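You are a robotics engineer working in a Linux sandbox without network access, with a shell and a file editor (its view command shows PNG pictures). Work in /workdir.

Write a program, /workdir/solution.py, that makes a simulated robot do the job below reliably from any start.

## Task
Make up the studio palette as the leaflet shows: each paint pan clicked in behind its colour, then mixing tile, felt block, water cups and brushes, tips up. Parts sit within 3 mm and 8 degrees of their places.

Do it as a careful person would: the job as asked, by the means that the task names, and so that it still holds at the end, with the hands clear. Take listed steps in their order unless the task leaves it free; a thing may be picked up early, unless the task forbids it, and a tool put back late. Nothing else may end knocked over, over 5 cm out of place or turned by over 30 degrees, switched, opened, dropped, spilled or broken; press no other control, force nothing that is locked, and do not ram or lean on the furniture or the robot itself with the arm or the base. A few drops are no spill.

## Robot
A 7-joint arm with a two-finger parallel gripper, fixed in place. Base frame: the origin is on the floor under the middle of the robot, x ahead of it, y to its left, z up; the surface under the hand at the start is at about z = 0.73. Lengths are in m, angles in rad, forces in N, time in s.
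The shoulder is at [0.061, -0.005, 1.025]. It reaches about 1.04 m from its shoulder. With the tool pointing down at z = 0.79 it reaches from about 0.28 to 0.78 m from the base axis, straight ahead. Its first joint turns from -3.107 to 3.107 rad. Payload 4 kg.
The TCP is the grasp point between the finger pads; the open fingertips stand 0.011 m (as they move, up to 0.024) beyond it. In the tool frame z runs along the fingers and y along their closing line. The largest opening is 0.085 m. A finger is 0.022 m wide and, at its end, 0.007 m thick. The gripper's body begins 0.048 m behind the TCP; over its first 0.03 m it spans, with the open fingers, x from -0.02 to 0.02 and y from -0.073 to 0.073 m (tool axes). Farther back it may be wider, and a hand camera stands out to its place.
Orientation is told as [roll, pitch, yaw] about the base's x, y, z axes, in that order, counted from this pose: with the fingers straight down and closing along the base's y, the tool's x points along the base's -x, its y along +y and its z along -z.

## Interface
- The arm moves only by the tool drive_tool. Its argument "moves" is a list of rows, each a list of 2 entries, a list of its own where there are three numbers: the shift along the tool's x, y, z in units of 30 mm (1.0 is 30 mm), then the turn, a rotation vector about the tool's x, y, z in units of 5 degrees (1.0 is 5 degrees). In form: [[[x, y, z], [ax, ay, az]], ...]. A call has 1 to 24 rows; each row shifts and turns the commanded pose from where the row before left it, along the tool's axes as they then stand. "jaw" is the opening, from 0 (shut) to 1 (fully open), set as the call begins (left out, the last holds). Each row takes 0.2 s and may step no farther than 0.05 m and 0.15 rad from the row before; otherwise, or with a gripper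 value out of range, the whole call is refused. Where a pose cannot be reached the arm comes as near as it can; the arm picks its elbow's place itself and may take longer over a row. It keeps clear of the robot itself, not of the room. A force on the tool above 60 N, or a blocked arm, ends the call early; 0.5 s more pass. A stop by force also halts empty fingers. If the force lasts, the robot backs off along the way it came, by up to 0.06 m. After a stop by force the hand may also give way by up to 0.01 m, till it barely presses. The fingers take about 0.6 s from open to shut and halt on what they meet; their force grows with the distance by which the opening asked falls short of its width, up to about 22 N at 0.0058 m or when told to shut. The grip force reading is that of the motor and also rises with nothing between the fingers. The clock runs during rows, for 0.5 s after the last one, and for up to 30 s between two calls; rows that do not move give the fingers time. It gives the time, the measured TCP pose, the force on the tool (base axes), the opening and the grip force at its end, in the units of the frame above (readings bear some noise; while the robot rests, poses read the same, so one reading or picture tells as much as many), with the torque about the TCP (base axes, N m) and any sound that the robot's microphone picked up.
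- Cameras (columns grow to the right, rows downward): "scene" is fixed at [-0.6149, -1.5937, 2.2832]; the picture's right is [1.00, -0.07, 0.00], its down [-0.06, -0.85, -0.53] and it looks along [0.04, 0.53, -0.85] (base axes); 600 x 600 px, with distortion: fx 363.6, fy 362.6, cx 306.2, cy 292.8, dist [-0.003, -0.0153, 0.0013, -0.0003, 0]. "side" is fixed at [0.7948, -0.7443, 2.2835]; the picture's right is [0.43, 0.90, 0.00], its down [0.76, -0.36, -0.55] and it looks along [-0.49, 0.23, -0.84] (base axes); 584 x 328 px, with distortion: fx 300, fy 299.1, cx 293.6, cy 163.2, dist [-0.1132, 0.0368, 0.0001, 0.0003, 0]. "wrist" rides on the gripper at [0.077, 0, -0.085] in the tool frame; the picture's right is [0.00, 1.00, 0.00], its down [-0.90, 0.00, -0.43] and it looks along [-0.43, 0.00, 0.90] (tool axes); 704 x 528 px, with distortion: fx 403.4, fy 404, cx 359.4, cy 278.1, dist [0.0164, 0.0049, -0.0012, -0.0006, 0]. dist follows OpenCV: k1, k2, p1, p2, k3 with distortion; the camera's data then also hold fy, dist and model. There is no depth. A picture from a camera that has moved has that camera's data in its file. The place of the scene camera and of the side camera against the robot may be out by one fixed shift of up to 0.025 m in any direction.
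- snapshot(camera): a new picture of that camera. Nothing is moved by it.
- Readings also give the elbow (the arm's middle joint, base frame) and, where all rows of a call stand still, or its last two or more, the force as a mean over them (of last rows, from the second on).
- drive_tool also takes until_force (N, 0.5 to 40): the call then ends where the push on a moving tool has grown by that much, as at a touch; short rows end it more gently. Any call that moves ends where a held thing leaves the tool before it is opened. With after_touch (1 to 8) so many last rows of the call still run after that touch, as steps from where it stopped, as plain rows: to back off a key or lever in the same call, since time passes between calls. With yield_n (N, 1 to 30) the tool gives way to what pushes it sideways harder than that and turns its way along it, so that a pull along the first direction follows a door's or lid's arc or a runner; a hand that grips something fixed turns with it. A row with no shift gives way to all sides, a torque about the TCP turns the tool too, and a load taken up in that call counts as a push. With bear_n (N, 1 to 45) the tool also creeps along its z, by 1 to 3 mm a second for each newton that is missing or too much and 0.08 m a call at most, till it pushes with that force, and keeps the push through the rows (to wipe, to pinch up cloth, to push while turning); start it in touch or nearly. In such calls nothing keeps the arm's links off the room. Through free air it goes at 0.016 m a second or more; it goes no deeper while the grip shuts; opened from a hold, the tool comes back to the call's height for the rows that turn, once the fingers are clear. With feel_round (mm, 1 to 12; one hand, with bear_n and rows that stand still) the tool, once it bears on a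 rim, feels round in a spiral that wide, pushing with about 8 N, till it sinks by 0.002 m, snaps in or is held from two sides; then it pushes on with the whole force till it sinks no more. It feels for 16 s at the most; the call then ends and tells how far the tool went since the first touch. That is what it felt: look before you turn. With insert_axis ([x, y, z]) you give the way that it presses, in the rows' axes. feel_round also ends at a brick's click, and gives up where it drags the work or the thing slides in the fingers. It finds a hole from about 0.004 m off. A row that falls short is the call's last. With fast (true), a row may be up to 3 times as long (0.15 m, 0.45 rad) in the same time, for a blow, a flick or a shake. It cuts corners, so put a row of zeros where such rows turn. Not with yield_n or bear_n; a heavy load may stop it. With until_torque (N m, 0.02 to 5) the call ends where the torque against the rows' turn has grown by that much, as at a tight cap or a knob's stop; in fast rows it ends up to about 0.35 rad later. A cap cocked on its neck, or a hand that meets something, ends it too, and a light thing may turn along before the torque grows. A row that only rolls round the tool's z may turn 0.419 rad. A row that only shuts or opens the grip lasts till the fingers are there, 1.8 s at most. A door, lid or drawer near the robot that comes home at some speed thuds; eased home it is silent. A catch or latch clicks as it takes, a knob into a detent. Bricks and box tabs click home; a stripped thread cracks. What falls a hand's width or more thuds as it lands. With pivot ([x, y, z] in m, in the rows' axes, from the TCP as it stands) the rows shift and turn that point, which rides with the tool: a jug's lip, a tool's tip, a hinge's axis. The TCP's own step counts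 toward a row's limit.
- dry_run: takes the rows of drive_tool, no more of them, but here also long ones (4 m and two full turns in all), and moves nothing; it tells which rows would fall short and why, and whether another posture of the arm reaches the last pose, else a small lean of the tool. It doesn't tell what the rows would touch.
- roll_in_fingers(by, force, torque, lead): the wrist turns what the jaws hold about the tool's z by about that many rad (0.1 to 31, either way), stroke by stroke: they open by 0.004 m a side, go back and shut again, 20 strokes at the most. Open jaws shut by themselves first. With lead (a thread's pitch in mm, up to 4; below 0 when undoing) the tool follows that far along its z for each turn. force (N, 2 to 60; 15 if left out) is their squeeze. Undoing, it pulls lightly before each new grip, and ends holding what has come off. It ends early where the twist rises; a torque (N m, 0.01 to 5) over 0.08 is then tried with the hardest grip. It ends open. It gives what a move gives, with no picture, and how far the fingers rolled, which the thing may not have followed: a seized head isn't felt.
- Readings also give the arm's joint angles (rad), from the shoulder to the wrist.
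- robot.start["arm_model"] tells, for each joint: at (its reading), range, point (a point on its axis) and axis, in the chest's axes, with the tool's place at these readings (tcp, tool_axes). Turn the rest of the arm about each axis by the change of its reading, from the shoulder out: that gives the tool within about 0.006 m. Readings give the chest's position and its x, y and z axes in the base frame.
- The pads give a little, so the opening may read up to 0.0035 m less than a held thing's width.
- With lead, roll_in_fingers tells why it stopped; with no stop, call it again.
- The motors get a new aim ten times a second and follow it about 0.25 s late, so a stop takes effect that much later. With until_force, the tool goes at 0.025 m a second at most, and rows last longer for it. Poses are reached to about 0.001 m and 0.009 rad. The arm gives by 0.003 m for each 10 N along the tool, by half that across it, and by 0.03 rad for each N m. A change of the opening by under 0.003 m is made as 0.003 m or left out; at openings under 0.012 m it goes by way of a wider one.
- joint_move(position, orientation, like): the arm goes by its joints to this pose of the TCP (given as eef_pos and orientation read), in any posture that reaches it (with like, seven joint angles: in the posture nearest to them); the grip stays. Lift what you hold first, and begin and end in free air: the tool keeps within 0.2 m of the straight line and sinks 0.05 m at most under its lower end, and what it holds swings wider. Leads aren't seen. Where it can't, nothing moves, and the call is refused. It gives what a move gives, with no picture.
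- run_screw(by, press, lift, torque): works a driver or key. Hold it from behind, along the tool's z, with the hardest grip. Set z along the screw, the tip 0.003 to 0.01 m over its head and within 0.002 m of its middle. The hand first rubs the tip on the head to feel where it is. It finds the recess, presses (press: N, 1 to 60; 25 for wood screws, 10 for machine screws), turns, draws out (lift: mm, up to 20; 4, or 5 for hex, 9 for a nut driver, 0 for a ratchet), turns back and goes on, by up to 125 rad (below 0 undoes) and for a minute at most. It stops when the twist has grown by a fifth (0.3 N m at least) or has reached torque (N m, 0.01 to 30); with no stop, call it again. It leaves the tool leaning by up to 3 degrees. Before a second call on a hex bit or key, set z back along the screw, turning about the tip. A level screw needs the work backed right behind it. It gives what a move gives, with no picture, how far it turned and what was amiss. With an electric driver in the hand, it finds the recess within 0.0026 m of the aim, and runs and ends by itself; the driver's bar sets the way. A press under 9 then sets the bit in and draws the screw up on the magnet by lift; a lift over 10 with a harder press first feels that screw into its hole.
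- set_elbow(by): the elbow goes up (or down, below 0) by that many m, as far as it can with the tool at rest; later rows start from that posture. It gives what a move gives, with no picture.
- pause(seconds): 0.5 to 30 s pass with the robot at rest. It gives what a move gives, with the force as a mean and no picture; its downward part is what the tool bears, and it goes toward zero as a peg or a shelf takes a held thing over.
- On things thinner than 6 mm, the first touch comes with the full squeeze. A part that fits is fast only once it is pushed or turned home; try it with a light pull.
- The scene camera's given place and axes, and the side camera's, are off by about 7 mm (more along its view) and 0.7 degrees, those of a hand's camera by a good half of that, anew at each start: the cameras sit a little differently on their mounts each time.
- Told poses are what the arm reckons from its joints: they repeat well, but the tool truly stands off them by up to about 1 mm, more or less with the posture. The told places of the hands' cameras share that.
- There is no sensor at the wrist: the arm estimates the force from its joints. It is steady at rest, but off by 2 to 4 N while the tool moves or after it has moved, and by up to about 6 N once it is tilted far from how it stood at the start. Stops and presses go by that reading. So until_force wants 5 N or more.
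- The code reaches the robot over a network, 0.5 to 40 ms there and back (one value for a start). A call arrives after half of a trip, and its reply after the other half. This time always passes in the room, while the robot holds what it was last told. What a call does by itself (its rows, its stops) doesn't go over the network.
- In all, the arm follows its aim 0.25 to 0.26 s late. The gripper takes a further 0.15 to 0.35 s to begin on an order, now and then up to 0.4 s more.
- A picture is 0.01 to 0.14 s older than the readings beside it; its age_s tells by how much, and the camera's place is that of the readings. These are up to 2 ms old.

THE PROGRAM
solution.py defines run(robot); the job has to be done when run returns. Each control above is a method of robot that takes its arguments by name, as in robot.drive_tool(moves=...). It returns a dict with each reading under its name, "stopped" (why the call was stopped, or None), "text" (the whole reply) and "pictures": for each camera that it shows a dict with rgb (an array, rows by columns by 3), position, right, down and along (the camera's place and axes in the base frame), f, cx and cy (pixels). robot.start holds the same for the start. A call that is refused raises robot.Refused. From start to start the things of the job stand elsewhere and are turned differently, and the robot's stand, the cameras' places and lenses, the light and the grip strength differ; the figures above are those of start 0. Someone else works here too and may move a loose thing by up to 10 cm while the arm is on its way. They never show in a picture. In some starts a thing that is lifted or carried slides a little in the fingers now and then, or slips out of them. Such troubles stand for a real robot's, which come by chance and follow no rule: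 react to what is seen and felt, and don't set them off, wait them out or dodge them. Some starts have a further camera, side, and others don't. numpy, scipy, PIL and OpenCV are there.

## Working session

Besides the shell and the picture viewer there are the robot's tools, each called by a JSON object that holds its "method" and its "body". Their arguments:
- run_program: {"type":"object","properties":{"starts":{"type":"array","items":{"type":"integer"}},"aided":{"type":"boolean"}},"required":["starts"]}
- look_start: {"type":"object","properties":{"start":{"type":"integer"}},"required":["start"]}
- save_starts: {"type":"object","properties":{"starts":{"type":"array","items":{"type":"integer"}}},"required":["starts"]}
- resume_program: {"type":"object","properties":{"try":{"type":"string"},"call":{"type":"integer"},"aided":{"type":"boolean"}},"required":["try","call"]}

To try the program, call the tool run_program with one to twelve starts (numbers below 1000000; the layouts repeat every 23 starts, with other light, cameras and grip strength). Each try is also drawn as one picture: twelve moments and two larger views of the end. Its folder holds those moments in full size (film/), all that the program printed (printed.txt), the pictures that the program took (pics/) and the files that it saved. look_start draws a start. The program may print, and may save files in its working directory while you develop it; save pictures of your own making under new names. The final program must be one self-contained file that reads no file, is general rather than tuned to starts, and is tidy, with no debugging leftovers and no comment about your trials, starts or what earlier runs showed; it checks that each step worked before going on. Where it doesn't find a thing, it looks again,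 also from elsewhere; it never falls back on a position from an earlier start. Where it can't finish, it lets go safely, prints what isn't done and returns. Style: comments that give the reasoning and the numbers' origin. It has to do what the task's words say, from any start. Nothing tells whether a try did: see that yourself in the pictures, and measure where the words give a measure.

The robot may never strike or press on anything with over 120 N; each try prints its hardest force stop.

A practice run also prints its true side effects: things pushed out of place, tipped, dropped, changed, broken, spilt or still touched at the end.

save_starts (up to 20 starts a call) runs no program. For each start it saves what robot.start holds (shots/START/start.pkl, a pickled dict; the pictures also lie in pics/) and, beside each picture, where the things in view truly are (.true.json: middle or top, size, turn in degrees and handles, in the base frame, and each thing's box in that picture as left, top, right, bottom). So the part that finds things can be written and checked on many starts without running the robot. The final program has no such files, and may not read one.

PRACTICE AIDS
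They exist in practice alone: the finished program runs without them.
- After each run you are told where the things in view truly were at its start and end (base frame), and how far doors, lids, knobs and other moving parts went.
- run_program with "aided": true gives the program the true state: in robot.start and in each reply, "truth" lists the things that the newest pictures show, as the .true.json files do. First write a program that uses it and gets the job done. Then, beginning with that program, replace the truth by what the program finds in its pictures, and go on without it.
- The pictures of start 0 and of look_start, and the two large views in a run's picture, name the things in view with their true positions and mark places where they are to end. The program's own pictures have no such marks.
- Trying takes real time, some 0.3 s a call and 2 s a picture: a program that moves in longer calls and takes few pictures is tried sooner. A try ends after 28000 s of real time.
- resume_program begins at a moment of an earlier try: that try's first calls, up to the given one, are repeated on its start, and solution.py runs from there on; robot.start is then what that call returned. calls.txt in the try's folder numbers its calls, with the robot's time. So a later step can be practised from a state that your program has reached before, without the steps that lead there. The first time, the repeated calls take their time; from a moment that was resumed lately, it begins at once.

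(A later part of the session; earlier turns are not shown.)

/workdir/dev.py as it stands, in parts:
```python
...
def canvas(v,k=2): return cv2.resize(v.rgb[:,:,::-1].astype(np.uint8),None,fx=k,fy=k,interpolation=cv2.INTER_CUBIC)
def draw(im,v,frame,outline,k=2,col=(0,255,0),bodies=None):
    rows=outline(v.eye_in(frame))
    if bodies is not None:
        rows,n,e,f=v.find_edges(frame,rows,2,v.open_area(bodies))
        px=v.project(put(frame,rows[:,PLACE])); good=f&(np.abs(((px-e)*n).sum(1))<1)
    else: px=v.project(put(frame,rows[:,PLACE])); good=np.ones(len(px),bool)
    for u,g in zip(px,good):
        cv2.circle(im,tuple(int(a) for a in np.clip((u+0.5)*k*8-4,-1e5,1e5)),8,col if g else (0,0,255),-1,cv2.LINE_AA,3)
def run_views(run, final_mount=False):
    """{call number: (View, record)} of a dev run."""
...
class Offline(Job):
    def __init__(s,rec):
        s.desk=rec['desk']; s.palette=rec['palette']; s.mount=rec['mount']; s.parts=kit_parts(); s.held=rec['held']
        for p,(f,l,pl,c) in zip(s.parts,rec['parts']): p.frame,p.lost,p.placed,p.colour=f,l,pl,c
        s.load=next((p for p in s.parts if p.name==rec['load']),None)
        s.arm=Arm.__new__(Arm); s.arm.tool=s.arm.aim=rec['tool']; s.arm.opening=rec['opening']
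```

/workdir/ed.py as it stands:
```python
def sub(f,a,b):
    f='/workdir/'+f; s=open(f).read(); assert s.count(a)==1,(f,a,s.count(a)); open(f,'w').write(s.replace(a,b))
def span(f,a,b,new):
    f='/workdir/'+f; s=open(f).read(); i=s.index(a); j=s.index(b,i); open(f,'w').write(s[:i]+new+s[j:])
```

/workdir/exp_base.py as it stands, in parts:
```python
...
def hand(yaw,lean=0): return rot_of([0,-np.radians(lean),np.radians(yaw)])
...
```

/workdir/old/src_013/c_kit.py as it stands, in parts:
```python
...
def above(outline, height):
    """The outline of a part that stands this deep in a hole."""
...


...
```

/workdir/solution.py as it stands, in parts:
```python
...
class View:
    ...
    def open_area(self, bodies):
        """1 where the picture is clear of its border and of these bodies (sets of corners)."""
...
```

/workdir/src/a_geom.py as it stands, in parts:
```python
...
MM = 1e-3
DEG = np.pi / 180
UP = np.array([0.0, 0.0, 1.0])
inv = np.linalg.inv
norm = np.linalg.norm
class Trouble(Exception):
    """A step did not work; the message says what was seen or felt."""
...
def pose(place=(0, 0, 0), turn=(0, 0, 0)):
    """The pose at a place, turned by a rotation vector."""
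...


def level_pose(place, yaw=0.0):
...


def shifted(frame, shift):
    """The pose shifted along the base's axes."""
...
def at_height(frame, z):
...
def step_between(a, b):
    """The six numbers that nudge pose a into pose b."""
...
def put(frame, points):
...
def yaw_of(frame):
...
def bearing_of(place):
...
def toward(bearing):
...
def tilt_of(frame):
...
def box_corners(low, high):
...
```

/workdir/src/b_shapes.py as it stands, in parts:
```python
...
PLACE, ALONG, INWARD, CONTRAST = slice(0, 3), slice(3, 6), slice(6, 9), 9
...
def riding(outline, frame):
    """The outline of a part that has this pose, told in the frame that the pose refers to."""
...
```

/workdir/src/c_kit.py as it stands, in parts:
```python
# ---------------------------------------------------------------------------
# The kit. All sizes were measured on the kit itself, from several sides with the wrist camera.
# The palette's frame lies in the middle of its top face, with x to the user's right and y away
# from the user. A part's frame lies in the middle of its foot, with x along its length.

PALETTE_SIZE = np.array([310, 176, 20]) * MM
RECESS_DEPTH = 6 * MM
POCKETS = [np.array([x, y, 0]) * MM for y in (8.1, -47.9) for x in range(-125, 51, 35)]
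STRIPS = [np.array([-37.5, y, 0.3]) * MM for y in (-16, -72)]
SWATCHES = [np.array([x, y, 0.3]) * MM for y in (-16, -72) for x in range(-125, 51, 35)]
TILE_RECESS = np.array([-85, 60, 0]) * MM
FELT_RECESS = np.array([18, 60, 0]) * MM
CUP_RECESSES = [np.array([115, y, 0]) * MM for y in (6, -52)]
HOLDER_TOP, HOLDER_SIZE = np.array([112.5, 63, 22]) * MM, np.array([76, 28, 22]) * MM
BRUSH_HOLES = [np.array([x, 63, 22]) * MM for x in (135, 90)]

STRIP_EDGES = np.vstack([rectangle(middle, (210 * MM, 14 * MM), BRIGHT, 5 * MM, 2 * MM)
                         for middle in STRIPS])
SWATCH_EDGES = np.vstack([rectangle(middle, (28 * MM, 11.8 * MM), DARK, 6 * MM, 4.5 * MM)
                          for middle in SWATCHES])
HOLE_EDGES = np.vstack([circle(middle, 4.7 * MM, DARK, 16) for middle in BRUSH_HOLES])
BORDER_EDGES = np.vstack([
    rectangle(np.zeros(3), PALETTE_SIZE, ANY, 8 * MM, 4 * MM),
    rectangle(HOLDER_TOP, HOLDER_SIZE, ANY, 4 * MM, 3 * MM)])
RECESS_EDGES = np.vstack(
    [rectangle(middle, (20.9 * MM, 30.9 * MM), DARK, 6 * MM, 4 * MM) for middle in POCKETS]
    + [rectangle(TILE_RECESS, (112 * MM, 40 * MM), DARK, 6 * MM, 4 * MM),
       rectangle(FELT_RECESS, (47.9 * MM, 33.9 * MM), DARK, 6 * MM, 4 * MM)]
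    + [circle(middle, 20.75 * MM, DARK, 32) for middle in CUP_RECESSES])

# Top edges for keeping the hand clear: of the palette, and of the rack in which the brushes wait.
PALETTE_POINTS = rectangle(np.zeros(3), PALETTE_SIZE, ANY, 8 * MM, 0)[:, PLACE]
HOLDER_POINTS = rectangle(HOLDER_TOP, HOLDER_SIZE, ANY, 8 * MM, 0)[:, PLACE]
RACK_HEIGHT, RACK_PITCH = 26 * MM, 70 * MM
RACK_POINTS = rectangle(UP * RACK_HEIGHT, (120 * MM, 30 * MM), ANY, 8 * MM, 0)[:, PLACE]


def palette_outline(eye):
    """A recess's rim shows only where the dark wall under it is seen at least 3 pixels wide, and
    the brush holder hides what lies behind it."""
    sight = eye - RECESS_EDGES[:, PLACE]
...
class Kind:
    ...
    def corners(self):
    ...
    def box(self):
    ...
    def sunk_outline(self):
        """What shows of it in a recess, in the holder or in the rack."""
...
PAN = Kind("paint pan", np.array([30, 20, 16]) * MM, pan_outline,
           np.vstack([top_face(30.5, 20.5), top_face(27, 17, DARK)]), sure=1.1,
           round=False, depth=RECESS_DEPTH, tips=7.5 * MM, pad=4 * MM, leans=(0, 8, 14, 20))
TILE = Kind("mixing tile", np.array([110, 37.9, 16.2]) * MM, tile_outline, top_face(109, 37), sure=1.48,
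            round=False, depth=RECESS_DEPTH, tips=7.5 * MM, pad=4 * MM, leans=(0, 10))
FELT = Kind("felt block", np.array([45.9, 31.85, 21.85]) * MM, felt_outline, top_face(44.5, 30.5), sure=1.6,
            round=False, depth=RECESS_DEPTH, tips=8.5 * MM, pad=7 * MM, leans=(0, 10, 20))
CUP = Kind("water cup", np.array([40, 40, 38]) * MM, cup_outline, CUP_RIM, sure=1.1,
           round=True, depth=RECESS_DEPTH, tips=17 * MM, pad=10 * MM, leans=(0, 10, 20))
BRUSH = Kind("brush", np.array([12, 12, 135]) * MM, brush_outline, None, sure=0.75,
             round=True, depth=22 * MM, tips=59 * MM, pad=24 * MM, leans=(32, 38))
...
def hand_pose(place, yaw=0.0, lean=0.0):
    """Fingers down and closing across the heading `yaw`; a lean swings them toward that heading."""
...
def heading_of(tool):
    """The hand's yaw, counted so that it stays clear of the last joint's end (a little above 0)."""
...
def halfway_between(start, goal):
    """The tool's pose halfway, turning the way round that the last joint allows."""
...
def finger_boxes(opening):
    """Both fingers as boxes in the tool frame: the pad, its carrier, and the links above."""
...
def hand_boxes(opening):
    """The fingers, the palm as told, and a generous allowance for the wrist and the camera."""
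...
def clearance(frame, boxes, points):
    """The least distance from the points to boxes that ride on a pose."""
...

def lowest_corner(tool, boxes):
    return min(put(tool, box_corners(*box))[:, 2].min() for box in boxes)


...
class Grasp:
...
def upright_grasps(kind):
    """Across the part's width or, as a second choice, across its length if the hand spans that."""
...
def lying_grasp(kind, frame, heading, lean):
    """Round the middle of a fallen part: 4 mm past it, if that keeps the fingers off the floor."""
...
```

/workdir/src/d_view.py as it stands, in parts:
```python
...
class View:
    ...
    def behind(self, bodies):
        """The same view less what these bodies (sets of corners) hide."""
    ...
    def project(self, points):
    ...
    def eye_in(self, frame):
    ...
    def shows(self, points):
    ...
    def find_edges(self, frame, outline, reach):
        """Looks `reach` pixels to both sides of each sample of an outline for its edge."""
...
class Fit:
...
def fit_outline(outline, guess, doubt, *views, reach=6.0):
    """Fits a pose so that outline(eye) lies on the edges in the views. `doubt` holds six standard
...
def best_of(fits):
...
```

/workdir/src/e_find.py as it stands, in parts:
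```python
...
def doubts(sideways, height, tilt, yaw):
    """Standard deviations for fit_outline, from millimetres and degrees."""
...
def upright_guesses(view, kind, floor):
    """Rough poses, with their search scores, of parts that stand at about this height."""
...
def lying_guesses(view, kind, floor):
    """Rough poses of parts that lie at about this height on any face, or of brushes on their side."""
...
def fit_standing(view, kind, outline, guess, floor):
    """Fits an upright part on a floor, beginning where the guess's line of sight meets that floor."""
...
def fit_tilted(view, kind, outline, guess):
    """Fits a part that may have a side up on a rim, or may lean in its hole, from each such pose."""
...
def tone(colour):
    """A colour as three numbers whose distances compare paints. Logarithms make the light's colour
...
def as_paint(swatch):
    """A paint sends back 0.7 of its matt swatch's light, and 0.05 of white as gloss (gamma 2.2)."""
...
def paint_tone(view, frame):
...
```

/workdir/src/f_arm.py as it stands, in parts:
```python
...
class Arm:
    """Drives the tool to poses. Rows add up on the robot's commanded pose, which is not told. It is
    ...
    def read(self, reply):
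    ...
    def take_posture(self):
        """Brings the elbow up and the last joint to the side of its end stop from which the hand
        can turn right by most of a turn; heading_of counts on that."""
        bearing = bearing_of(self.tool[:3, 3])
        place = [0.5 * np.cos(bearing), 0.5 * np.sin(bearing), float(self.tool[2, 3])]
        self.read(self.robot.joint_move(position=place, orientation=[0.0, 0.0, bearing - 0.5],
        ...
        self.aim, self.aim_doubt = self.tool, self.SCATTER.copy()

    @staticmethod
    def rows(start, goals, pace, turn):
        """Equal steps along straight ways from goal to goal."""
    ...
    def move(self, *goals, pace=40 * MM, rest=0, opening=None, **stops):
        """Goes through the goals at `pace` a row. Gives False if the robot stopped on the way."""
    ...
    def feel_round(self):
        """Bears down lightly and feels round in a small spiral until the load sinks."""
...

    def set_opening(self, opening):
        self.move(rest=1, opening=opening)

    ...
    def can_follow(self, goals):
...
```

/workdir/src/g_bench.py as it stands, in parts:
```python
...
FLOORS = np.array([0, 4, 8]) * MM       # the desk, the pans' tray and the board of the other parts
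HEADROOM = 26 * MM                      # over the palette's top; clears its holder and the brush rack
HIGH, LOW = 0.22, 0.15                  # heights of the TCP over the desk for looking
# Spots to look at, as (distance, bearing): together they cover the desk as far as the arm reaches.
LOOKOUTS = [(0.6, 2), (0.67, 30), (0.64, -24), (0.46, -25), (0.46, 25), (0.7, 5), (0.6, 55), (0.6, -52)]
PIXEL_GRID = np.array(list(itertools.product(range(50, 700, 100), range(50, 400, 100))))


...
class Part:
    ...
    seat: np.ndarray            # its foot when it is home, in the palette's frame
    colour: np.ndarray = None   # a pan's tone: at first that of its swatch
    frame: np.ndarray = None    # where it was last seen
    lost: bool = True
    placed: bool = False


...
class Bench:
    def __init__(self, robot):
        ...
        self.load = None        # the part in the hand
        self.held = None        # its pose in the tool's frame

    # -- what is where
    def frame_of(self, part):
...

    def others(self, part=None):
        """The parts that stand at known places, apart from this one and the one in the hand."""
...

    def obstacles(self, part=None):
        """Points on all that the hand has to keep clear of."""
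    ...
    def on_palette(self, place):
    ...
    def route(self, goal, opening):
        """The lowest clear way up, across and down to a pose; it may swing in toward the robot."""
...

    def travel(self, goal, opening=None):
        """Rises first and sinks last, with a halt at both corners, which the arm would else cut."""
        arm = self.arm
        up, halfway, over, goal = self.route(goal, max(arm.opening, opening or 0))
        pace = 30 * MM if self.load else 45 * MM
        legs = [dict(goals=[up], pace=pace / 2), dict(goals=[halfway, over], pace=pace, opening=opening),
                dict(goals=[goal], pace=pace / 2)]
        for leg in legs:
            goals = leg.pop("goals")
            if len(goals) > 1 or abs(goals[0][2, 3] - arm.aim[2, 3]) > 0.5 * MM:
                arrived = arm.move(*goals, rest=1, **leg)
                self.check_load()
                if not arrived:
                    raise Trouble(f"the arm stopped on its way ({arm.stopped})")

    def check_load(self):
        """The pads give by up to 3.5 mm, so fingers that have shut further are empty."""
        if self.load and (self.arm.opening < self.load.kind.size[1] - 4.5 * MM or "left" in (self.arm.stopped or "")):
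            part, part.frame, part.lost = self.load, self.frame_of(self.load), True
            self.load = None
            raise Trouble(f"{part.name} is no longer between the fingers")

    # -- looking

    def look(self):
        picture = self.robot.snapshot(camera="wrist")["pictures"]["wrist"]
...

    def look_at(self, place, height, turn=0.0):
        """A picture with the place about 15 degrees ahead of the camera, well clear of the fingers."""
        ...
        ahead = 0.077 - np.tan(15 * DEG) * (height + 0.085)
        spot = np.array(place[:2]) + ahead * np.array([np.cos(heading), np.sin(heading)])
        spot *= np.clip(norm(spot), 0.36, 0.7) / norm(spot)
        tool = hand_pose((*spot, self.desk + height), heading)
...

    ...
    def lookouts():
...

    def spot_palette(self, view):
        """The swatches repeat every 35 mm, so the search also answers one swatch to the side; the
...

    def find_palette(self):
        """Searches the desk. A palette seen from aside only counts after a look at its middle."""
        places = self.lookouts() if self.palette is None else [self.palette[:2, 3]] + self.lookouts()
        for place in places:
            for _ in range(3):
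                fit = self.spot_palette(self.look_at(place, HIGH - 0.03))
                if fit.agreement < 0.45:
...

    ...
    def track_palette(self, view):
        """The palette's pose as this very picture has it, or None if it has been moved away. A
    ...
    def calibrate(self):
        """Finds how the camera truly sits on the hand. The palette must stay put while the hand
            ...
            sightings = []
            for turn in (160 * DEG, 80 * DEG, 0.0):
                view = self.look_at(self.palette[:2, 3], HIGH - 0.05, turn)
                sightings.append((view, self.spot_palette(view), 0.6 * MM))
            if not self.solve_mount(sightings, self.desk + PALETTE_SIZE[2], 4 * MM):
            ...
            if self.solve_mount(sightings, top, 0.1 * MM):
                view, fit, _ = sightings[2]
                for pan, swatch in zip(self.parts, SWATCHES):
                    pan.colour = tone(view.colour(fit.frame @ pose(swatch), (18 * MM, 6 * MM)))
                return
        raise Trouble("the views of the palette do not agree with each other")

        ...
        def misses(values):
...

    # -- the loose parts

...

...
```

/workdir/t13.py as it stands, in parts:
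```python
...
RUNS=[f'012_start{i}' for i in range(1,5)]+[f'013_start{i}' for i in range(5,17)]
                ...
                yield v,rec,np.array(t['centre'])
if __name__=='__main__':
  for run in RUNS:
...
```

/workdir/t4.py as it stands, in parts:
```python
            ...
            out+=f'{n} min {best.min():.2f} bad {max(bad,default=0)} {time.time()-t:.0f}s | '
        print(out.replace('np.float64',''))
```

```bash
cd /workdir && python - <<'E'
from ed import *
G='src/g_bench.py'
sub(G,'''HIGH, LOW = 0.22, 0.15                  # heights of the TCP over the desk for looking
''','''HIGH, LOW = 0.22, 0.18                  # heights of the TCP for looking; both pass over an unseen brush
SIDES = np.array([0, 80, 160]) * DEG    # turns of the hand for looking at one spot from all round
''')
sub(G,'''    colour: np.ndarray = None   # a pan's tone: at first that of its swatch
    frame: np.ndarray = None    # where it was last seen
    lost: bool = True
    placed: bool = False
''','''    tone: np.ndarray = None     # a pan's colour, as its swatch has it
    frame: np.ndarray = None    # where it was last seen
    blocked: tuple = (0, 0, 0)  # the fingers' closing line when they last met something beside it
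    lost: bool = True
    placed: bool = False
    clicked: bool = False

    def is_near(self, frame, distance):
        return self.frame is not None and norm(self.frame[:2, 3] - frame[:2, 3]) < distance
''')
sub(G,'''        self.held = None        # its pose in the tool's frame
''','''        self.grasp = None       # how it was taken
        self.held = None        # its pose in the tool's frame
''')
sub(G,'''    def others(self, part=None):''','''    def body_of(self, part):
        return put(self.frame_of(part), part.kind.corners())

    def others(self, part=None):''')
span(G,'    def travel(','    def look(self)','''    def travel(self, goal, opening=None):
        """Rises first and sinks last, with a halt at both corners, which the arm would else cut."""
        arm = self.arm
        up, halfway, over, goal = self.route(goal, max(arm.opening, opening or 0))
        pace = 30 * MM if self.load else 45 * MM
        for goals, share, jaw in (([up], 0.5, None), ([halfway, over], 1, opening), ([goal], 0.5, None)):
            if arm.is_at(goals[-1], jaw):
                continue
            arrived = arm.move(*goals, pace=share * pace, rest=1, opening=jaw)
            self.check_load()
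            if not arrived:
                raise Trouble(f"the arm stopped on its way ({arm.stopped})")

    def check_load(self):
        """The pads give by up to 3.5 mm, so fingers that have shut further are empty."""
        arm, part = self.arm, self.load
        if part and (arm.opening < self.grasp.width - 4.5 * MM or "left the tool" in (arm.stopped or "")):
            part.frame, part.lost, self.load = self.frame_of(part), True, None
            raise Trouble(f"{part.name} is no longer between the fingers")

    # -- looking

''')
sub(G,'''        spot = np.array(place[:2]) + ahead * np.array([np.cos(heading), np.sin(heading)])
''','''        spot = place[:2] + ahead * toward(heading)[:2]
''')
span(G,'    @staticmethod\n    def lookouts','    def spot_palette','''    def view_of(self, view, part, frame):
        """The view less the other parts that lie nearer to the camera than the part at this pose."""
        def distance(kind, at):
            return norm(view.eye_in(at) - kind.middle())

        return view.behind(self.body_of(other) for other in self.others(part)
                           if distance(other.kind, self.frame_of(other)) < distance(part.kind, frame))

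    # -- the palette

    def fit_palette(self, view, guess, doubt):
        bodies = (put(guess @ part.seat, part.kind.corners()) if part.placed else self.body_of(part)
                  for part in self.parts if not part.lost)
        return fit_outline(palette_outline, guess, doubt, view.behind(bodies))

''')
sub(G,'''LOOKOUTS = [(0.6, 2), (0.67, 30), (0.64, -24), (0.46, -25), (0.46, 25), (0.7, 5), (0.6, 55), (0.6, -52)]
''','''LOOKOUTS = [distance * toward(bearing * DEG)[:2] for distance, bearing in (
    (0.6, 2), (0.67, 30), (0.64, -24), (0.46, -25), (0.46, 25), (0.7, 5), (0.6, 55), (0.6, -52))]
''')
sub(G,'''        places = self.lookouts() if self.palette is None else [self.palette[:2, 3]] + self.lookouts()
''','''        places = LOOKOUTS if self.palette is None else [self.palette[:2, 3]] + LOOKOUTS
''')
sub(G,'self.look_at(place, HIGH - 0.03)','self.look_at(place, LOW)')
sub(G,'''            for turn in (160 * DEG, 80 * DEG, 0.0):
                view = self.look_at(self.palette[:2, 3], HIGH - 0.05, turn)
''','''            for turn in SIDES[::-1]:
                view = self.look_at(self.palette[:2, 3], LOW, turn)
''')
sub(G,'''                view, fit, _ = sightings[2]
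                for pan, swatch in zip(self.parts, SWATCHES):
                    pan.colour = tone(view.colour(fit.frame @ pose(swatch), (18 * MM, 6 * MM)))
                return
''','''                return
''')
s=open(G).read(); s=s[:s.index('    # -- the loose parts')]+'''    def palette_views(self, spot):
        """Pictures of a spot of the palette from all round, each with the palette's pose in it."""
        for turn in itertools.chain(SIDES, SIDES):
            view = self.look_at(put(self.palette, spot), HIGH, turn)
            palette = self.track_palette(view)
            if palette is None:
                self.find_palette()
            else:
                yield view, palette

    def read_swatches(self):
        pans = self.parts[:len(SWATCHES)]
        for view, palette in self.palette_views(np.mean(STRIPS, axis=0)):
            for pan, swatch in zip(pans, SWATCHES):
                colour = view.colour(palette @ pose(swatch), (18 * MM, 6 * MM))
                if pan.tone is None and colour is not None:
                    pan.tone = tone(as_paint(colour))
            if all(pan.tone is not None for pan in pans):
                return
        raise Trouble("the swatches cannot be made out")

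    # -- the loose parts

    def floors_at(self, place, kind):
        """The heights at which a part may stand there. A brush stands only in its rack or holder."""
        if self.on_palette(place):
            return self.palette[2, 3] - np.array([0] if kind is BRUSH else [0, RECESS_DEPTH])
        return self.desk + (FLOORS[-1:] if kind is BRUSH else FLOORS)

    def outline_at(self, kind, frame):
        """What is sure to show of a part at this pose."""
        may_be_sunk = tilt_of(frame) < FALLEN and (kind is BRUSH or self.on_palette(frame[:3, 3]))
        return kind.sunk_outline() if may_be_sunk else kind.outline

    def guesses(self, view, kind):
        """Rough poses, with their search scores, of upright parts on the desk and on the palette."""
        level = self.desk + FLOORS[-1 if kind is BRUSH else 1]
        found = [(guess, score) for guess, score in upright_guesses(view, kind, level)
                 if not self.on_palette(guess[:3, 3])]
        if view.shows(put(self.palette, PALETTE_POINTS)).any():
            found += [(guess, score) for guess, score in upright_guesses(view, kind, self.palette[2, 3])
                      if self.on_palette(guess[:3, 3])]
        return found

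    def sightings(self, view, kind, taken):
        """Sure fits of upright parts of a kind, away from the (kind, pose) pairs already taken."""
        rated = []
        for guess, score in self.guesses(view, kind):
            if score + 1 > kind.sure:
                floors = [guess[2, 3]] if kind is PAN else self.floors_at(guess[:3, 3], kind)
                fit = best_of(fit_standing(view, kind, self.outline_at(kind, guess), guess, floor)
                              for floor in floors)
                if fit.in_view > 0.75 and score + fit.agreement > kind.sure:
                    rated.append((score + fit.agreement, fit.frame))
        found = []
        for _, frame in sorted(rated, key=lambda entry: -entry[0]):
            middle = put(frame, [kind.middle()])
            if all(clearance(at, other.box(), middle) > kind.size[1] / 4 for other, at in taken):
                taken.append((kind, frame))
                found.append(frame)
        return found

    def survey(self, looks):
        """Takes the (place, height, turn) looks until no part is missing, and gives their pictures.
        The pans stand together and so do the rest, so the first look that shows only some of a
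        group is followed by two more at that spot, from other sides."""
        lost = [part for part in self.parts if part.lost]
        taken = [(part.kind, self.frame_of(part)) for part in self.others()]
        found = {kind: [] for kind in (TILE, CUP, FELT, BRUSH, PAN)}

        def missing(kind):
            return sum(part.kind is kind for part in lost) > len(found[kind])

        looks, views = list(looks), []
        while looks and any(map(missing, found)):
            views.append(self.look_at(*looks.pop(0)))
            for group in ([TILE, CUP, FELT, BRUSH], [PAN]):
                first = not any(found[kind] for kind in group)
                for kind in filter(missing, group):
                    found[kind] += [(frame, paint_tone(views[-1], frame) if kind is PAN else None)
                                    for frame in self.sightings(views[-1], kind, taken)]
                frames = [frame for kind in group for frame, _ in found[kind]]
                if first and frames and any(map(missing, group)):
                    looks[:0] = [(np.mean(frames, axis=0)[:2, 3], HIGH, turn) for turn in SIDES[:2]]
        for kind, seen in found.items():
            self.identify([part for part in lost if part.kind is kind], seen)
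        self.find_rack()
        return views

    @staticmethod
    def identify(parts, seen):
        """Shares out (pose, tone) sightings; pans go by the least total difference in colour."""
        costs = np.zeros((len(parts), len(seen)))
        for (row, part), (column, (_, colour)) in itertools.product(enumerate(parts), enumerate(seen)):
            costs[row, column] = 0 if colour is None else np.sum((part.tone - colour) ** 2)
        for row, column in zip(*linear_sum_assignment(costs)):
            parts[row].frame, parts[row].lost = seen[column][0], False

    def find_rack(self):
        """The rack is known by the two brushes that stand in it."""
        feet = [part.frame[:3, 3] for part in self.others() if part.kind is BRUSH and not part.placed]
        if len(feet) == 2 and abs(norm(feet[0] - feet[1]) - RACK_PITCH) < 10 * MM:
            self.rack = level_pose(np.mean(feet, axis=0), bearing_of(feet[0] - feet[1]))

    def find_fallen(self, part, views):
        """Looks for a part in any attitude. One pose has to fit all these pictures of one spot."""
        kind, fits = part.kind, [Fit(None, 0, 0)]
        views = [view.behind(map(self.body_of, self.others())) for view in views]
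        for view in views:
            guesses = [guess for guess, _ in self.guesses(view, kind)[:4]]
            for floor in (self.desk + FLOORS[1], self.palette[2, 3]):
                guesses += lying_guesses(view, kind, floor)
            fits += [fit_outline(self.outline_at(kind, guess), guess, doubts(6, 6, 8, 8), *views, reach=10)
                     for guess in guesses]
        fit = max(fits, key=lambda fit: fit.agreement * min(fit.in_view, 0.5))
        if fit.agreement > 0.7 and fit.in_view > 0.35:
            part.frame, part.lost = fit.frame, False

    def find(self, part):
        """Looks for a lost part, and for others on the way: from all round where it was last seen,
        then all over the desk."""
        if part.frame is not None:
            if self.on_palette(part.frame[:3, 3]):
                self.find_palette()
            frames = [other.frame for other in self.parts if other.lost and other.is_near(part.frame, 0.22)]
            views = self.survey((np.mean(frames, axis=0)[:2, 3], LOW if turn else HIGH, turn) for turn in SIDES)
            if part.lost:
                self.find_fallen(part, views)
        if part.lost:
            self.survey((place, HIGH, turn) for turn in SIDES[:2] for place in LOOKOUTS[1:] + LOOKOUTS[:1])
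        if part.lost:
            raise Trouble(f"{part.name} is nowhere to be seen")


'''
open(G,'w').write(s)
sub(G,'PIXEL_GRID = np.array(list(itertools.product(range(50, 700, 100), range(50, 400, 100))))\n','')
sub('src/f_arm.py','''    def set_opening(self''','''    def is_at(self, goal, opening):
        """Whether a move to this pose and opening would be too small to matter."""
        step = step_between(self.aim, goal)
        return (norm(step[:3]) < 2 * MM and norm(step[3:]) < 1 * DEG
                and (opening is None or abs(opening - self.opening) < 3 * MM))

    def set_opening(self''')
open('src/h_job.py','w').write('''# ---------------------------------------------------------------------------
# The job

TRIES = 6   # for each part; righting one that lies upside down takes three of them


@dataclass
class Grip:
    """One way to have the fingers round a part: by which turn of it, and how far open."""
    turn: np.ndarray
    opening: float
    cost: float


class Job(Bench):
    # -- planning

    def best_grips(self, part, frame, grasp, blocked=(0, 0, 0)):
        """The ways to hold a part that stands at a pose, the best first: with room all the way
        down, short of the arm's full stretch, and with the camera on the robot's side."""
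        kind, points, grips = part.kind, self.obstacles(part), []
        points = points[norm(points[:, :2] - frame[:2, 3], axis=1) < 0.25]
        turns = kind.turns() if tilt_of(frame) < FALLEN else [np.eye(4)]
        for turn, gap in itertools.product(turns, (12 * MM, 6 * MM)):
            tool, opening = frame @ turn @ grasp.tool, grasp.width + gap
            twist = heading_of(tool) - bearing_of(tool[:3, 3])
            stretch = self.arm.stretch(hover_pose(tool, kind, frame, 0))
            if not -205 * DEG < twist < 20 * DEG or stretch > 0.99:
                continue
            room = min((clearance(shifted(tool, UP * rise), hand_boxes(opening), points)
                        for rise in np.arange(0, 0.1, 0.02) if len(points)), default=1)
            if room > 1 * MM:
                cost = (8 * max(0, 1 - room / (10 * MM)) ** 2 + (gap < 10 * MM) + 60 * max(0, stretch - 0.94)
                        + abs(twist + 25 * DEG) / (90 * DEG) + 12 * (tool[:3, 1] @ blocked) ** 2)
                grips.append(Grip(turn, opening, cost))
        return sorted(grips, key=lambda grip: grip.cost)

    def can_visit(self, *tools):
        """Whether the arm can come down on these poses, one after the other."""
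        way = []
        for before, tool in zip((self.arm.aim,) + tools, tools):
            over = shifted(tool, UP * 0.05)
            way += [shifted(halfway_between(before, tool), UP * 0.05), over, tool, over]
        return self.arm.can_follow(way)

    def plan(self, part, grasps):
        """The best grasp, with its grip for taking the part, by which it can also be put in."""
        plans, seat = [], self.palette @ part.seat
        for grasp in grasps:
            for take, leave in itertools.product(self.best_grips(part, part.frame, grasp, part.blocked)[:4],
                                                 self.best_grips(part, seat, grasp)[:4]):
                plans.append((grasp.cost + take.cost + leave.cost, grasp, take, leave))
        for _, grasp, take, leave in sorted(plans, key=lambda plan: plan[0])[:20]:
            if self.can_visit(part.frame @ take.turn @ grasp.tool, seat @ leave.turn @ grasp.tool):
                return grasp, take
        return None

    def grip_at_seat(self, part, grasps):
        seat = self.palette @ part.seat
        for grasp in grasps:
            for grip in self.best_grips(part, seat, grasp)[:8]:
                if self.can_visit(seat @ grip.turn @ grasp.tool):
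                    return seat @ grip.turn @ grasp.tool, grip
        raise Trouble(f"the hand has no way to the place of {part.name}")

    # -- taking

    def lose(self, part, why):
        """Where one part is astray its neighbours may be too, so they are all sought anew."""
        for other in self.parts:
            other.lost |= not other.placed and other.is_near(part.frame, 0.22)
        return Trouble(f"{part.name} {why}")

    def locate(self, view, part, guess):
        """The part's exact pose. If it stands level, its size in the picture tells on which floor."""
        kind, view, fit = part.kind, self.view_of(view, part, guess), Fit(guess, 0, 0)
        outline = self.outline_at(kind, guess)
        if tilt_of(guess) < 2 * DEG:
            rough = fit_outline(outline, guess, doubts(4, 2, 0.3, 5), view, reach=10).frame
            fits = [fit_standing(view, kind, outline, rough, floor)
                    for floor in self.floors_at(guess[:3, 3], kind)]
            free = fit_outline(outline, best_of(fits).frame, doubts(5, 5, 0.2, 3), view, reach=3).frame
            fit = min(fits, key=lambda fit: abs(fit.frame[2, 3] - free[2, 3]))
        if fit.agreement < 0.8:
            tilted = fit_tilted(view, kind, outline, guess)
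            fit = tilted if tilted.agreement > fit.agreement + 0.12 else fit
        if fit.agreement < 0.65 or fit.in_view < 0.35:
            raise self.lose(part, "is not where it was seen")
        colour = paint_tone(view, fit.frame) if kind is PAN and tilt_of(fit.frame) < FALLEN else None
        if colour is not None:
            nearest = min(norm(pan.tone - colour) for pan in self.parts if pan.kind is PAN)
            if norm(part.tone - colour) > 1.6 * nearest:
                raise self.lose(part, "is not the pan that stands there")
        return fit.frame

    def take(self, part, grasp, grip):
        """Looks at the part from just above, since it may have been moved, and grips it."""
        arm, kind, frame = self.arm, part.kind, part.frame @ grip.turn
        self.travel(hover_pose(frame @ grasp.tool, kind, frame), grip.opening)
        part.frame = self.locate(self.look(), part, frame)
        tool = part.frame @ grasp.tool
        if not arm.move(hover_pose(tool, kind, part.frame, 24 * MM), tool, pace=5 * MM, until_force=8):
            # A touch in the last millimetres is the floor beside a part that is tilted or sunk.
            if arm.tool[2, 3] - tool[2, 3] > 4 * MM:
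                part.blocked = tool[:3, 1]
                raise self.lose(part, "was not reached: the fingers met something on their way down")
            arm.ease_off()
        arm.set_opening(0)
        if abs(arm.opening - grasp.width) > 3.5 * MM:
            arm.set_opening(grip.opening)
            raise self.lose(part, "is not between the fingers")
        # The closing fingers have centred it between them.
        self.load, self.grasp, self.held = part, grasp, inv(arm.tool) @ part.frame
        self.held[1, 3] = 0
        part.clicked = arm.clicked = False

    def see_load(self, view):
        """Refits the part in the hand. The pads leave it free to slide and to pitch only. It counts
        as having done so if it now hangs lower, or if that fits much better."""
        pads = level_pose(UP * self.grasp.tips[2, 3], heading_of(self.grasp.tips))
        outline, guess = riding(self.load.kind.outline, inv(pads)), self.frame_of(self.load) @ pads
        firm = fit_outline(outline, guess, doubts(1.2, 0.4, 0.6, 0.6), view)
        doubt = np.array([5 * MM, 1 * MM, 3 * MM, 0.01, 0.1, 0.01])
        slid = best_of(fit_outline(outline, guess @ pose(-UP * drop * MM, (0, pitch * DEG, 0)), doubt, view)
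                       for pitch in ((0, -12, 12) if firm.agreement < 0.85 else (0,)) for drop in (0, 4, 8))
        margin = 0 if slid.frame[2, 3] < guess[2, 3] - 1.5 * MM else 0.1
        fit = slid if slid.agreement > firm.agreement + margin else firm
        if fit.agreement < 0.6:
            raise Trouble(f"{self.load.name} cannot be made out between the fingers")
        self.held = inv(view.tool) @ fit.frame @ inv(pads)

    # -- putting down

    def let_go(self, opening):
        """Takes the strain off first, or the part would spring away as the fingers open."""
        self.arm.ease_off()
        self.check_load()
        part, part.frame, self.load = self.load, self.frame_of(self.load), None
        self.arm.set_opening(opening)

    def set_down(self, tool):
        """Lowers the load by touch at this pose of the tool. It has to be looked for afterwards."""
        part = self.load
        self.travel(shifted(tool, UP * (RACK_HEIGHT + 6 * MM)))
        self.arm.move(shifted(tool, -UP * 10 * MM), pace=2 * MM, until_force=6)
        self.check_load()
        self.let_go(self.grasp.width + 10 * MM)
        part.lost = True

    def put_back(self):
        if self.load:
            self.set_down(self.load.frame @ inv(self.held))

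    def clearing(self, part):
        """A spot on the bare desk between the robot and the kit, with 8 cm of room if there is one."""
        points = self.obstacles(part)[:, :2]
        spots = [0.4 * toward(bearing * DEG) + UP * self.desk for bearing in (0, -10, 10, -20, 20)]
        return max(spots, key=lambda spot: min(norm(points - spot[:2], axis=1).min(), 0.08))

    def turn_over(self, part):
        """Carries a fallen part to the clearing. There the hand swings by 62 degrees, which stands
        it on an edge from where it drops onto the next face; one that is upside down needs that
        twice. A brush is only laid out with its tip to the right, to be taken aslant."""
        kind, frame, spot = part.kind, part.frame, self.clearing(part)
        top = frame[:3, 2] if abs(frame[2, 2]) < 0.8 else frame[:3, 1]
        for lean, side in itertools.product((0, 10, -10, 20, -20), (1, -1)):
            swing = 0 if kind is BRUSH else 62 * side
            # The camera lets the hand lean less toward its side than away from it.
            if not -55 < lean + swing < 45:
                continue
            grasp = lying_grasp(kind, frame, bearing_of(side * top), lean * DEG)
            # The last joint cannot head the hand to the left, so that case goes in two steps.
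            twist = 0 if kind is BRUSH and side < 0 else -np.pi / 2
            there = hand_pose(spot, bearing_of(spot) + twist, (lean + swing) * DEG) @ inv(grasp.tips)
            there = shifted(there, UP * (spot[2] - put(there, kind.corners())[:, 2].min()))
            for grip in self.best_grips(part, frame, grasp, part.blocked)[:1]:
                if self.can_visit(frame @ grasp.tool, there @ grasp.tool):
                    self.take(part, grasp, grip)
                    self.set_down(there @ grasp.tool)
                    return
        raise Trouble(f"the hand has no way to {part.name} where it fell")

    # -- putting in

    def look_over_seat(self, part, grasps):
        """Hovers over the part's place, which moves if the palette does. Gives the picture, the
        place as that picture has it, and the grip."""
        for _ in range(3):
            tool, grip = self.grip_at_seat(part, grasps)
            seat = self.palette @ part.seat @ grip.turn
            if self.load:
                self.travel(shifted(seat @ inv(self.held), UP * (part.kind.depth + HEADROOM)))
            else:
                self.travel(hover_pose(tool, part.kind, seat), grip.opening)
            view = self.look()
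            palette = self.track_palette(view)
            if palette is not None:
                seat = palette @ part.seat @ grip.turn
                return view, level_pose(seat[:3, 3], yaw_of(seat)), grip
            self.find_palette()
        raise Trouble(f"the palette cannot be made out at the place of {part.name}")

    def fit_seated(self, view, part, seat):
        """The part's fit near its place, and whether it is home: the task allows 3 mm and 8 degrees,
        of which some is kept for the error of the fit."""
        kind, view = part.kind, self.view_of(view, part, seat)

        def is_home(fit):
            off = put(fit.frame, kind.middle()) - put(seat, kind.middle())
            return (fit.agreement > 0.65 and fit.in_view > 0.3 and norm(off[:2]) < 2.2 * MM
                    and abs(off[2]) < 2.6 * MM and norm(step_between(seat, fit.frame)[3:]) < 2.5 * DEG)

        fit = fit_outline(kind.sunk_outline(), seat, doubts(1, 1.2, 1, 2), view)
        if fit.agreement < 0.8 or not is_home(fit):
            tilted = fit_tilted(view, kind, kind.sunk_outline(), seat)
            fit = tilted if tilted.agreement > fit.agreement + 0.08 else fit
        return fit, is_home(fit)

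    def check_seat(self, part, grasps):
        """Whether the part is home, by a look from close above. Notes where it is if that shows."""
        view, seat, _ = self.look_over_seat(part, grasps)
        fit, home = self.fit_seated(view, part, seat)
        part.lost = not home and (fit.agreement < 0.75 or fit.frame[2, 3] < seat[2, 3] - 2.6 * MM)
        if not part.lost:
            part.frame = fit.frame
        return home

    def lower_into(self, seat):
        """Lowers the load into a recess and tells whether it went in. A pocket leaves less than
        0.5 mm on each side, which is about the arm's scatter, so the load may have to feel its way."""
        arm, part, depth = self.arm, self.load, self.load.kind.depth
        home = seat @ inv(self.held)

        def over_rim():
            self.check_load()
            return self.frame_of(part)[2, 3] - seat[2, 3] - depth

        if arm.move(*(shifted(home, UP * (depth + gap)) for gap in (8 * MM, 3 * MM)), pace=5 * MM, until_force=8):
            arm.move(shifted(home, -UP * 5 * MM), pace=1.3 * MM, until_force=6)
        # Rounded edges let it sink by up to 2 mm while it still rests on the rim.
        if -3.2 * MM < over_rim() < 4 * MM:
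            arm.feel_round()
        if over_rim() < -3.2 * MM:
            return True
        # It may have slid in the fingers, so the picture has the last word.
        view = self.look()
        palette = self.track_palette(view)
        return palette is not None and self.fit_seated(view, part, palette @ part.seat)[1]

    def insert(self, part):
        """Carries the load to its place and puts it in. Part and palette are measured in the same
        picture, so the camera's errors cancel."""
        for _ in range(4):
            view, seat, grip = self.look_over_seat(part, [self.grasp])
            self.see_load(view)
            if self.lower_into(seat):
                self.let_go(grip.opening)
                return
        raise Trouble(f"{part.name} does not go into its place")

    def click_in(self, part):
        """Presses a pan home with the shut fingers, which unlike a grip cannot pull it out again.
        Push fits want up to 24 N, and the arm gives 0.55 mm for each."""
        arm = self.arm
        for _ in range(2):
            tool, _ = self.grip_at_seat(part, [Grasp(hand_pose(UP * PAN.size[2]), 0.0)])
            self.travel(shifted(tool, UP * 6 * MM), 0.0)
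            arm.move(shifted(tool, -UP * 20 * MM), pace=1.5 * MM, until_force=27)
            if arm.clicked:
                return
        raise Trouble(f"{part.name} did not click")

    def bring_home(self, part):
        """Does the next step for a part that is not home, and tells whether it is now."""
        kind, fallen = part.kind, tilt_of(part.frame) > FALLEN
        if not fallen:
            plan = self.plan(part, upright_grasps(kind))
        elif kind is BRUSH:
            plan = self.plan(part, [lying_grasp(kind, part.frame, bearing_of(part.frame[:3, 2]), -52 * DEG)])
        else:
            plan = None
        if plan is None and fallen:
            self.turn_over(part)
            return False
        if plan is None:
            raise Trouble(f"the hand has no way to {part.name}")
        self.take(part, *plan)
        self.insert(part)
        return self.check_seat(part, [self.grasp])

    def put_in(self, part):
        """A lost part that was last seen over its place may well have dropped into it."""
        self.put_back()
        home = (part.lost and part.is_near(self.palette @ part.seat, 25 * MM)
                and self.check_seat(part, list(upright_grasps(part.kind))))
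        if not home:
            if part.lost:
                self.find(part)
            if not self.bring_home(part):
                raise Trouble(f"{part.name} is not in its place yet")
        if part.kind is PAN and not part.clicked:
            self.click_in(part)
            part.clicked = True
        part.placed = True

    def put_all_in(self, parts):
        """A part that went astray is seen to at once. One that cannot be got at waits for the
        others, which may be in the way."""
        queue = [(part, 1) for part in parts]
        while queue:
            part, tries = queue.pop(0)
            try:
                self.put_in(part)
            except Trouble as trouble:
                print(f"Try {tries} of {TRIES}: {trouble}")
                if tries < TRIES:
                    queue.insert(0 if part.lost or self.load else len(queue), (part, tries + 1))

    def inspect(self):
        """Looks the palette over. A part that no picture shows at home has to be seen to again."""
        doubtful = [part for part in self.parts if part.placed]
        for view, palette in itertools.islice(self.palette_views(np.zeros(3)), len(SIDES)):
            doubtful = [part for part in doubtful if not self.fit_seated(view, part, palette @ part.seat)[1]]
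            if not doubtful:
                break
        for part in doubtful:
            part.frame, part.placed, part.lost = self.frame_of(part), False, True

    def work(self):
        self.arm.take_posture()
        self.calibrate()
        self.read_swatches()
        for last_round in (False, True):
            for kind in (PAN, TILE, FELT, CUP, BRUSH):
                self.put_all_in([part for part in self.parts if part.kind is kind and not part.placed])
            if not last_round:
                self.put_back()
                self.inspect()

    def withdraw(self):
        """Puts down what is still held and raises the open hand clear of everything."""
        self.put_back()
        self.travel(at_height(self.arm.aim, self.desk + HIGH + 0.03), 70 * MM)


def run(robot):
    job = Job(robot)
    for step in (job.work, job.withdraw):
        try:
            step()
        except (Trouble, robot.Refused) as trouble:
            print(f"Stopped: {trouble}")
    undone = [part.name for part in job.parts if not part.placed]
    print("Not done: " + ", ".join(undone) if undone else "The palette is made up.")
''')
sub('src/c_kit.py','''def lowest_corner(tool, boxes):
    return min(put(tool, box_corners(*box))[:, 2].min() for box in boxes)
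''','''def hover_pose(tool, kind, frame, gap=28 * MM):
    """The tool raised from a grasp until its fingers are this far over the part."""
    fingers = put(tool, np.vstack([box_corners(*box) for box in finger_boxes(kind.size[1])]))
    return shifted(tool, UP * (put(frame, kind.corners())[:, 2].max() + gap - fingers[:, 2].min()))
''')
sub('src/f_arm.py','''    def is_at(self''','''    def ease_off(self):
        """After a touch, rises to 0.4 mm over where the tool is, so that it bears on nothing."""
        self.move(at_height(self.aim, self.tool[2, 3] + 0.4 * MM))

    def is_at(self''')
E
python - <<'E'
import sys; sys.path.insert(0,'/workdir')
from ed import *
sub('dev.py','''def draw(im,v,frame,outline,k=2,col=(0,255,0),bodies=None):
    rows=outline(v.eye_in(frame))
    if bodies is not None:
        rows,n,e,f=v.find_edges(frame,rows,2,v.open_area(bodies))
        px=v.project(put(frame,rows[:,PLACE])); good=f&(np.abs(((px-e)*n).sum(1))<1)
    else: px=v.project(put(frame,rows[:,PLACE])); good=np.ones(len(px),bool)
''','''def draw(im,v,frame,outline,k=2,col=(0,255,0)):
    e=v.find_edges(frame,outline,2)
    if not len(e.found): return
    px=v.project(put(frame,e.places)); good=e.found&(np.abs(e.misses(frame))<1)
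''')
sub('dev.py','p.frame,p.lost,p.placed,p.colour=f,l,pl,c','p.frame,p.lost,p.placed,p.tone=f,l,pl,c')
sub('dev.py',"        s.arm=Arm.__new__(Arm);","        s.rack=None; s.grasp=Grasp(*rec['grasp']) if rec.get('grasp') else (next(upright_grasps(s.load.kind)) if s.load else None)\n        s.arm=Arm.__new__(Arm);")
E
cat > t18.py <<'E'
# seated checks on recorded views: after release, on empty seats, and final views
from dev import *
from t13 import RUNS
import sys
from multiprocessing import Pool
def one(run):
    V=list(run_views(run).items()); out=[]
    for i,(n,(v,rec)) in enumerate(V):
        prev=V[i-1][1][1]
        last=i==len(V)-1
        if not(prev['load'] and not rec['load']) and not last: continue
        j=Offline(rec); P=j.track_palette(v)
        if P is None: continue
        for p in j.parts:
            seat=P@p.seat
            tag='final' if last and p.placed else 'rel' if p.name==prev['load'] else 'empty' if not p.placed and norm(seat[:2,3]-v.tool[:2,3])<0.075 else None
            if not tag: continue
            fit,home=j.fit_seated(v,p,seat); off=(put(fit.frame,p.kind.middle())-put(seat,p.kind.middle()))*1e3
            out.append((tag,p.kind.name,home,fit.agreement,fit.in_view,norm(off[:2]),off[2],norm(step_between(seat,fit.frame)[3:])/DEG,run[4:],n,p.name))
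    return out
if __name__=='__main__':
    cv2.setNumThreads(1)
    R=sum(Pool(6).map(one,RUNS),[])
    for tag in('rel','final','empty'):
        for k in (PAN,TILE,FELT,CUP,BRUSH):
            A=[r for r in R if r[0]==tag and r[1]==k.name]
            if not A: continue
            if tag=='empty':
                print(tag,k.name,len(A),'home',sum(r[2] for r in A),'top',[(round(r[3],2),round(r[4],2),round(r[6],1)) for r in sorted(A,key=lambda r:-r[3])[:4]]); continue
            a=np.array([r[3:8] for r in A if r[2]])
            print(tag,k.name,len(A),'min',a.min(0).round(2),'p95',np.percentile(a,95,axis=0).round(2),'max',a.max(0).round(2))
            for r in [r for r in A if not r[2]][:6]: print('    NOT',np.round(r[3:8],2),r[8:])
E
nproc; time OMP_NUM_THREADS=1 python t18.py | sed 's/np.float64//g'
```

```text
Shell command timed out.
Tool interaction exceeded 880.0 seconds.
```

```bash

```

```text
(no output)
```

```bash
pkill -f t18.py; cd /workdir; ls; wc -l src/*; nproc; free -g
```

```text
R.pkl
build.py
cal0.py
colours.pkl
dev.py
digest.py
ed.py
exp_base.py
exp_rim.py
fit2.py
fitgeo.py
fitpan.py
geo.py
m0.npy
mont.py
old
part.sh
pics
runs
sf1.py
sf2.py
sf3.py
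sf4.py
sf5.py
shapefit.py
shots
solution.py
src
start0
t1.py
t10.py
t11.py
t12.py
t13.py
t14.py
t15.py
t16.py
t17.py
t18.py
t2.py
t3.py
t4.py
t5.py
t6.py
t7.py
t8.py
t9.py
tail_dev.py
tail_survey.py
v
   99 src/a_geom.py
   93 src/b_shapes.py
  249 src/c_kit.py
  182 src/d_view.py
   89 src/e_find.py
  116 src/f_arm.py
  384 src/g_bench.py
  354 src/h_job.py
 1566 total
2
               total        used        free      shared  buff/cache   available
Mem:               3           0           3           0           0           3
Swap:              0           0           0
```

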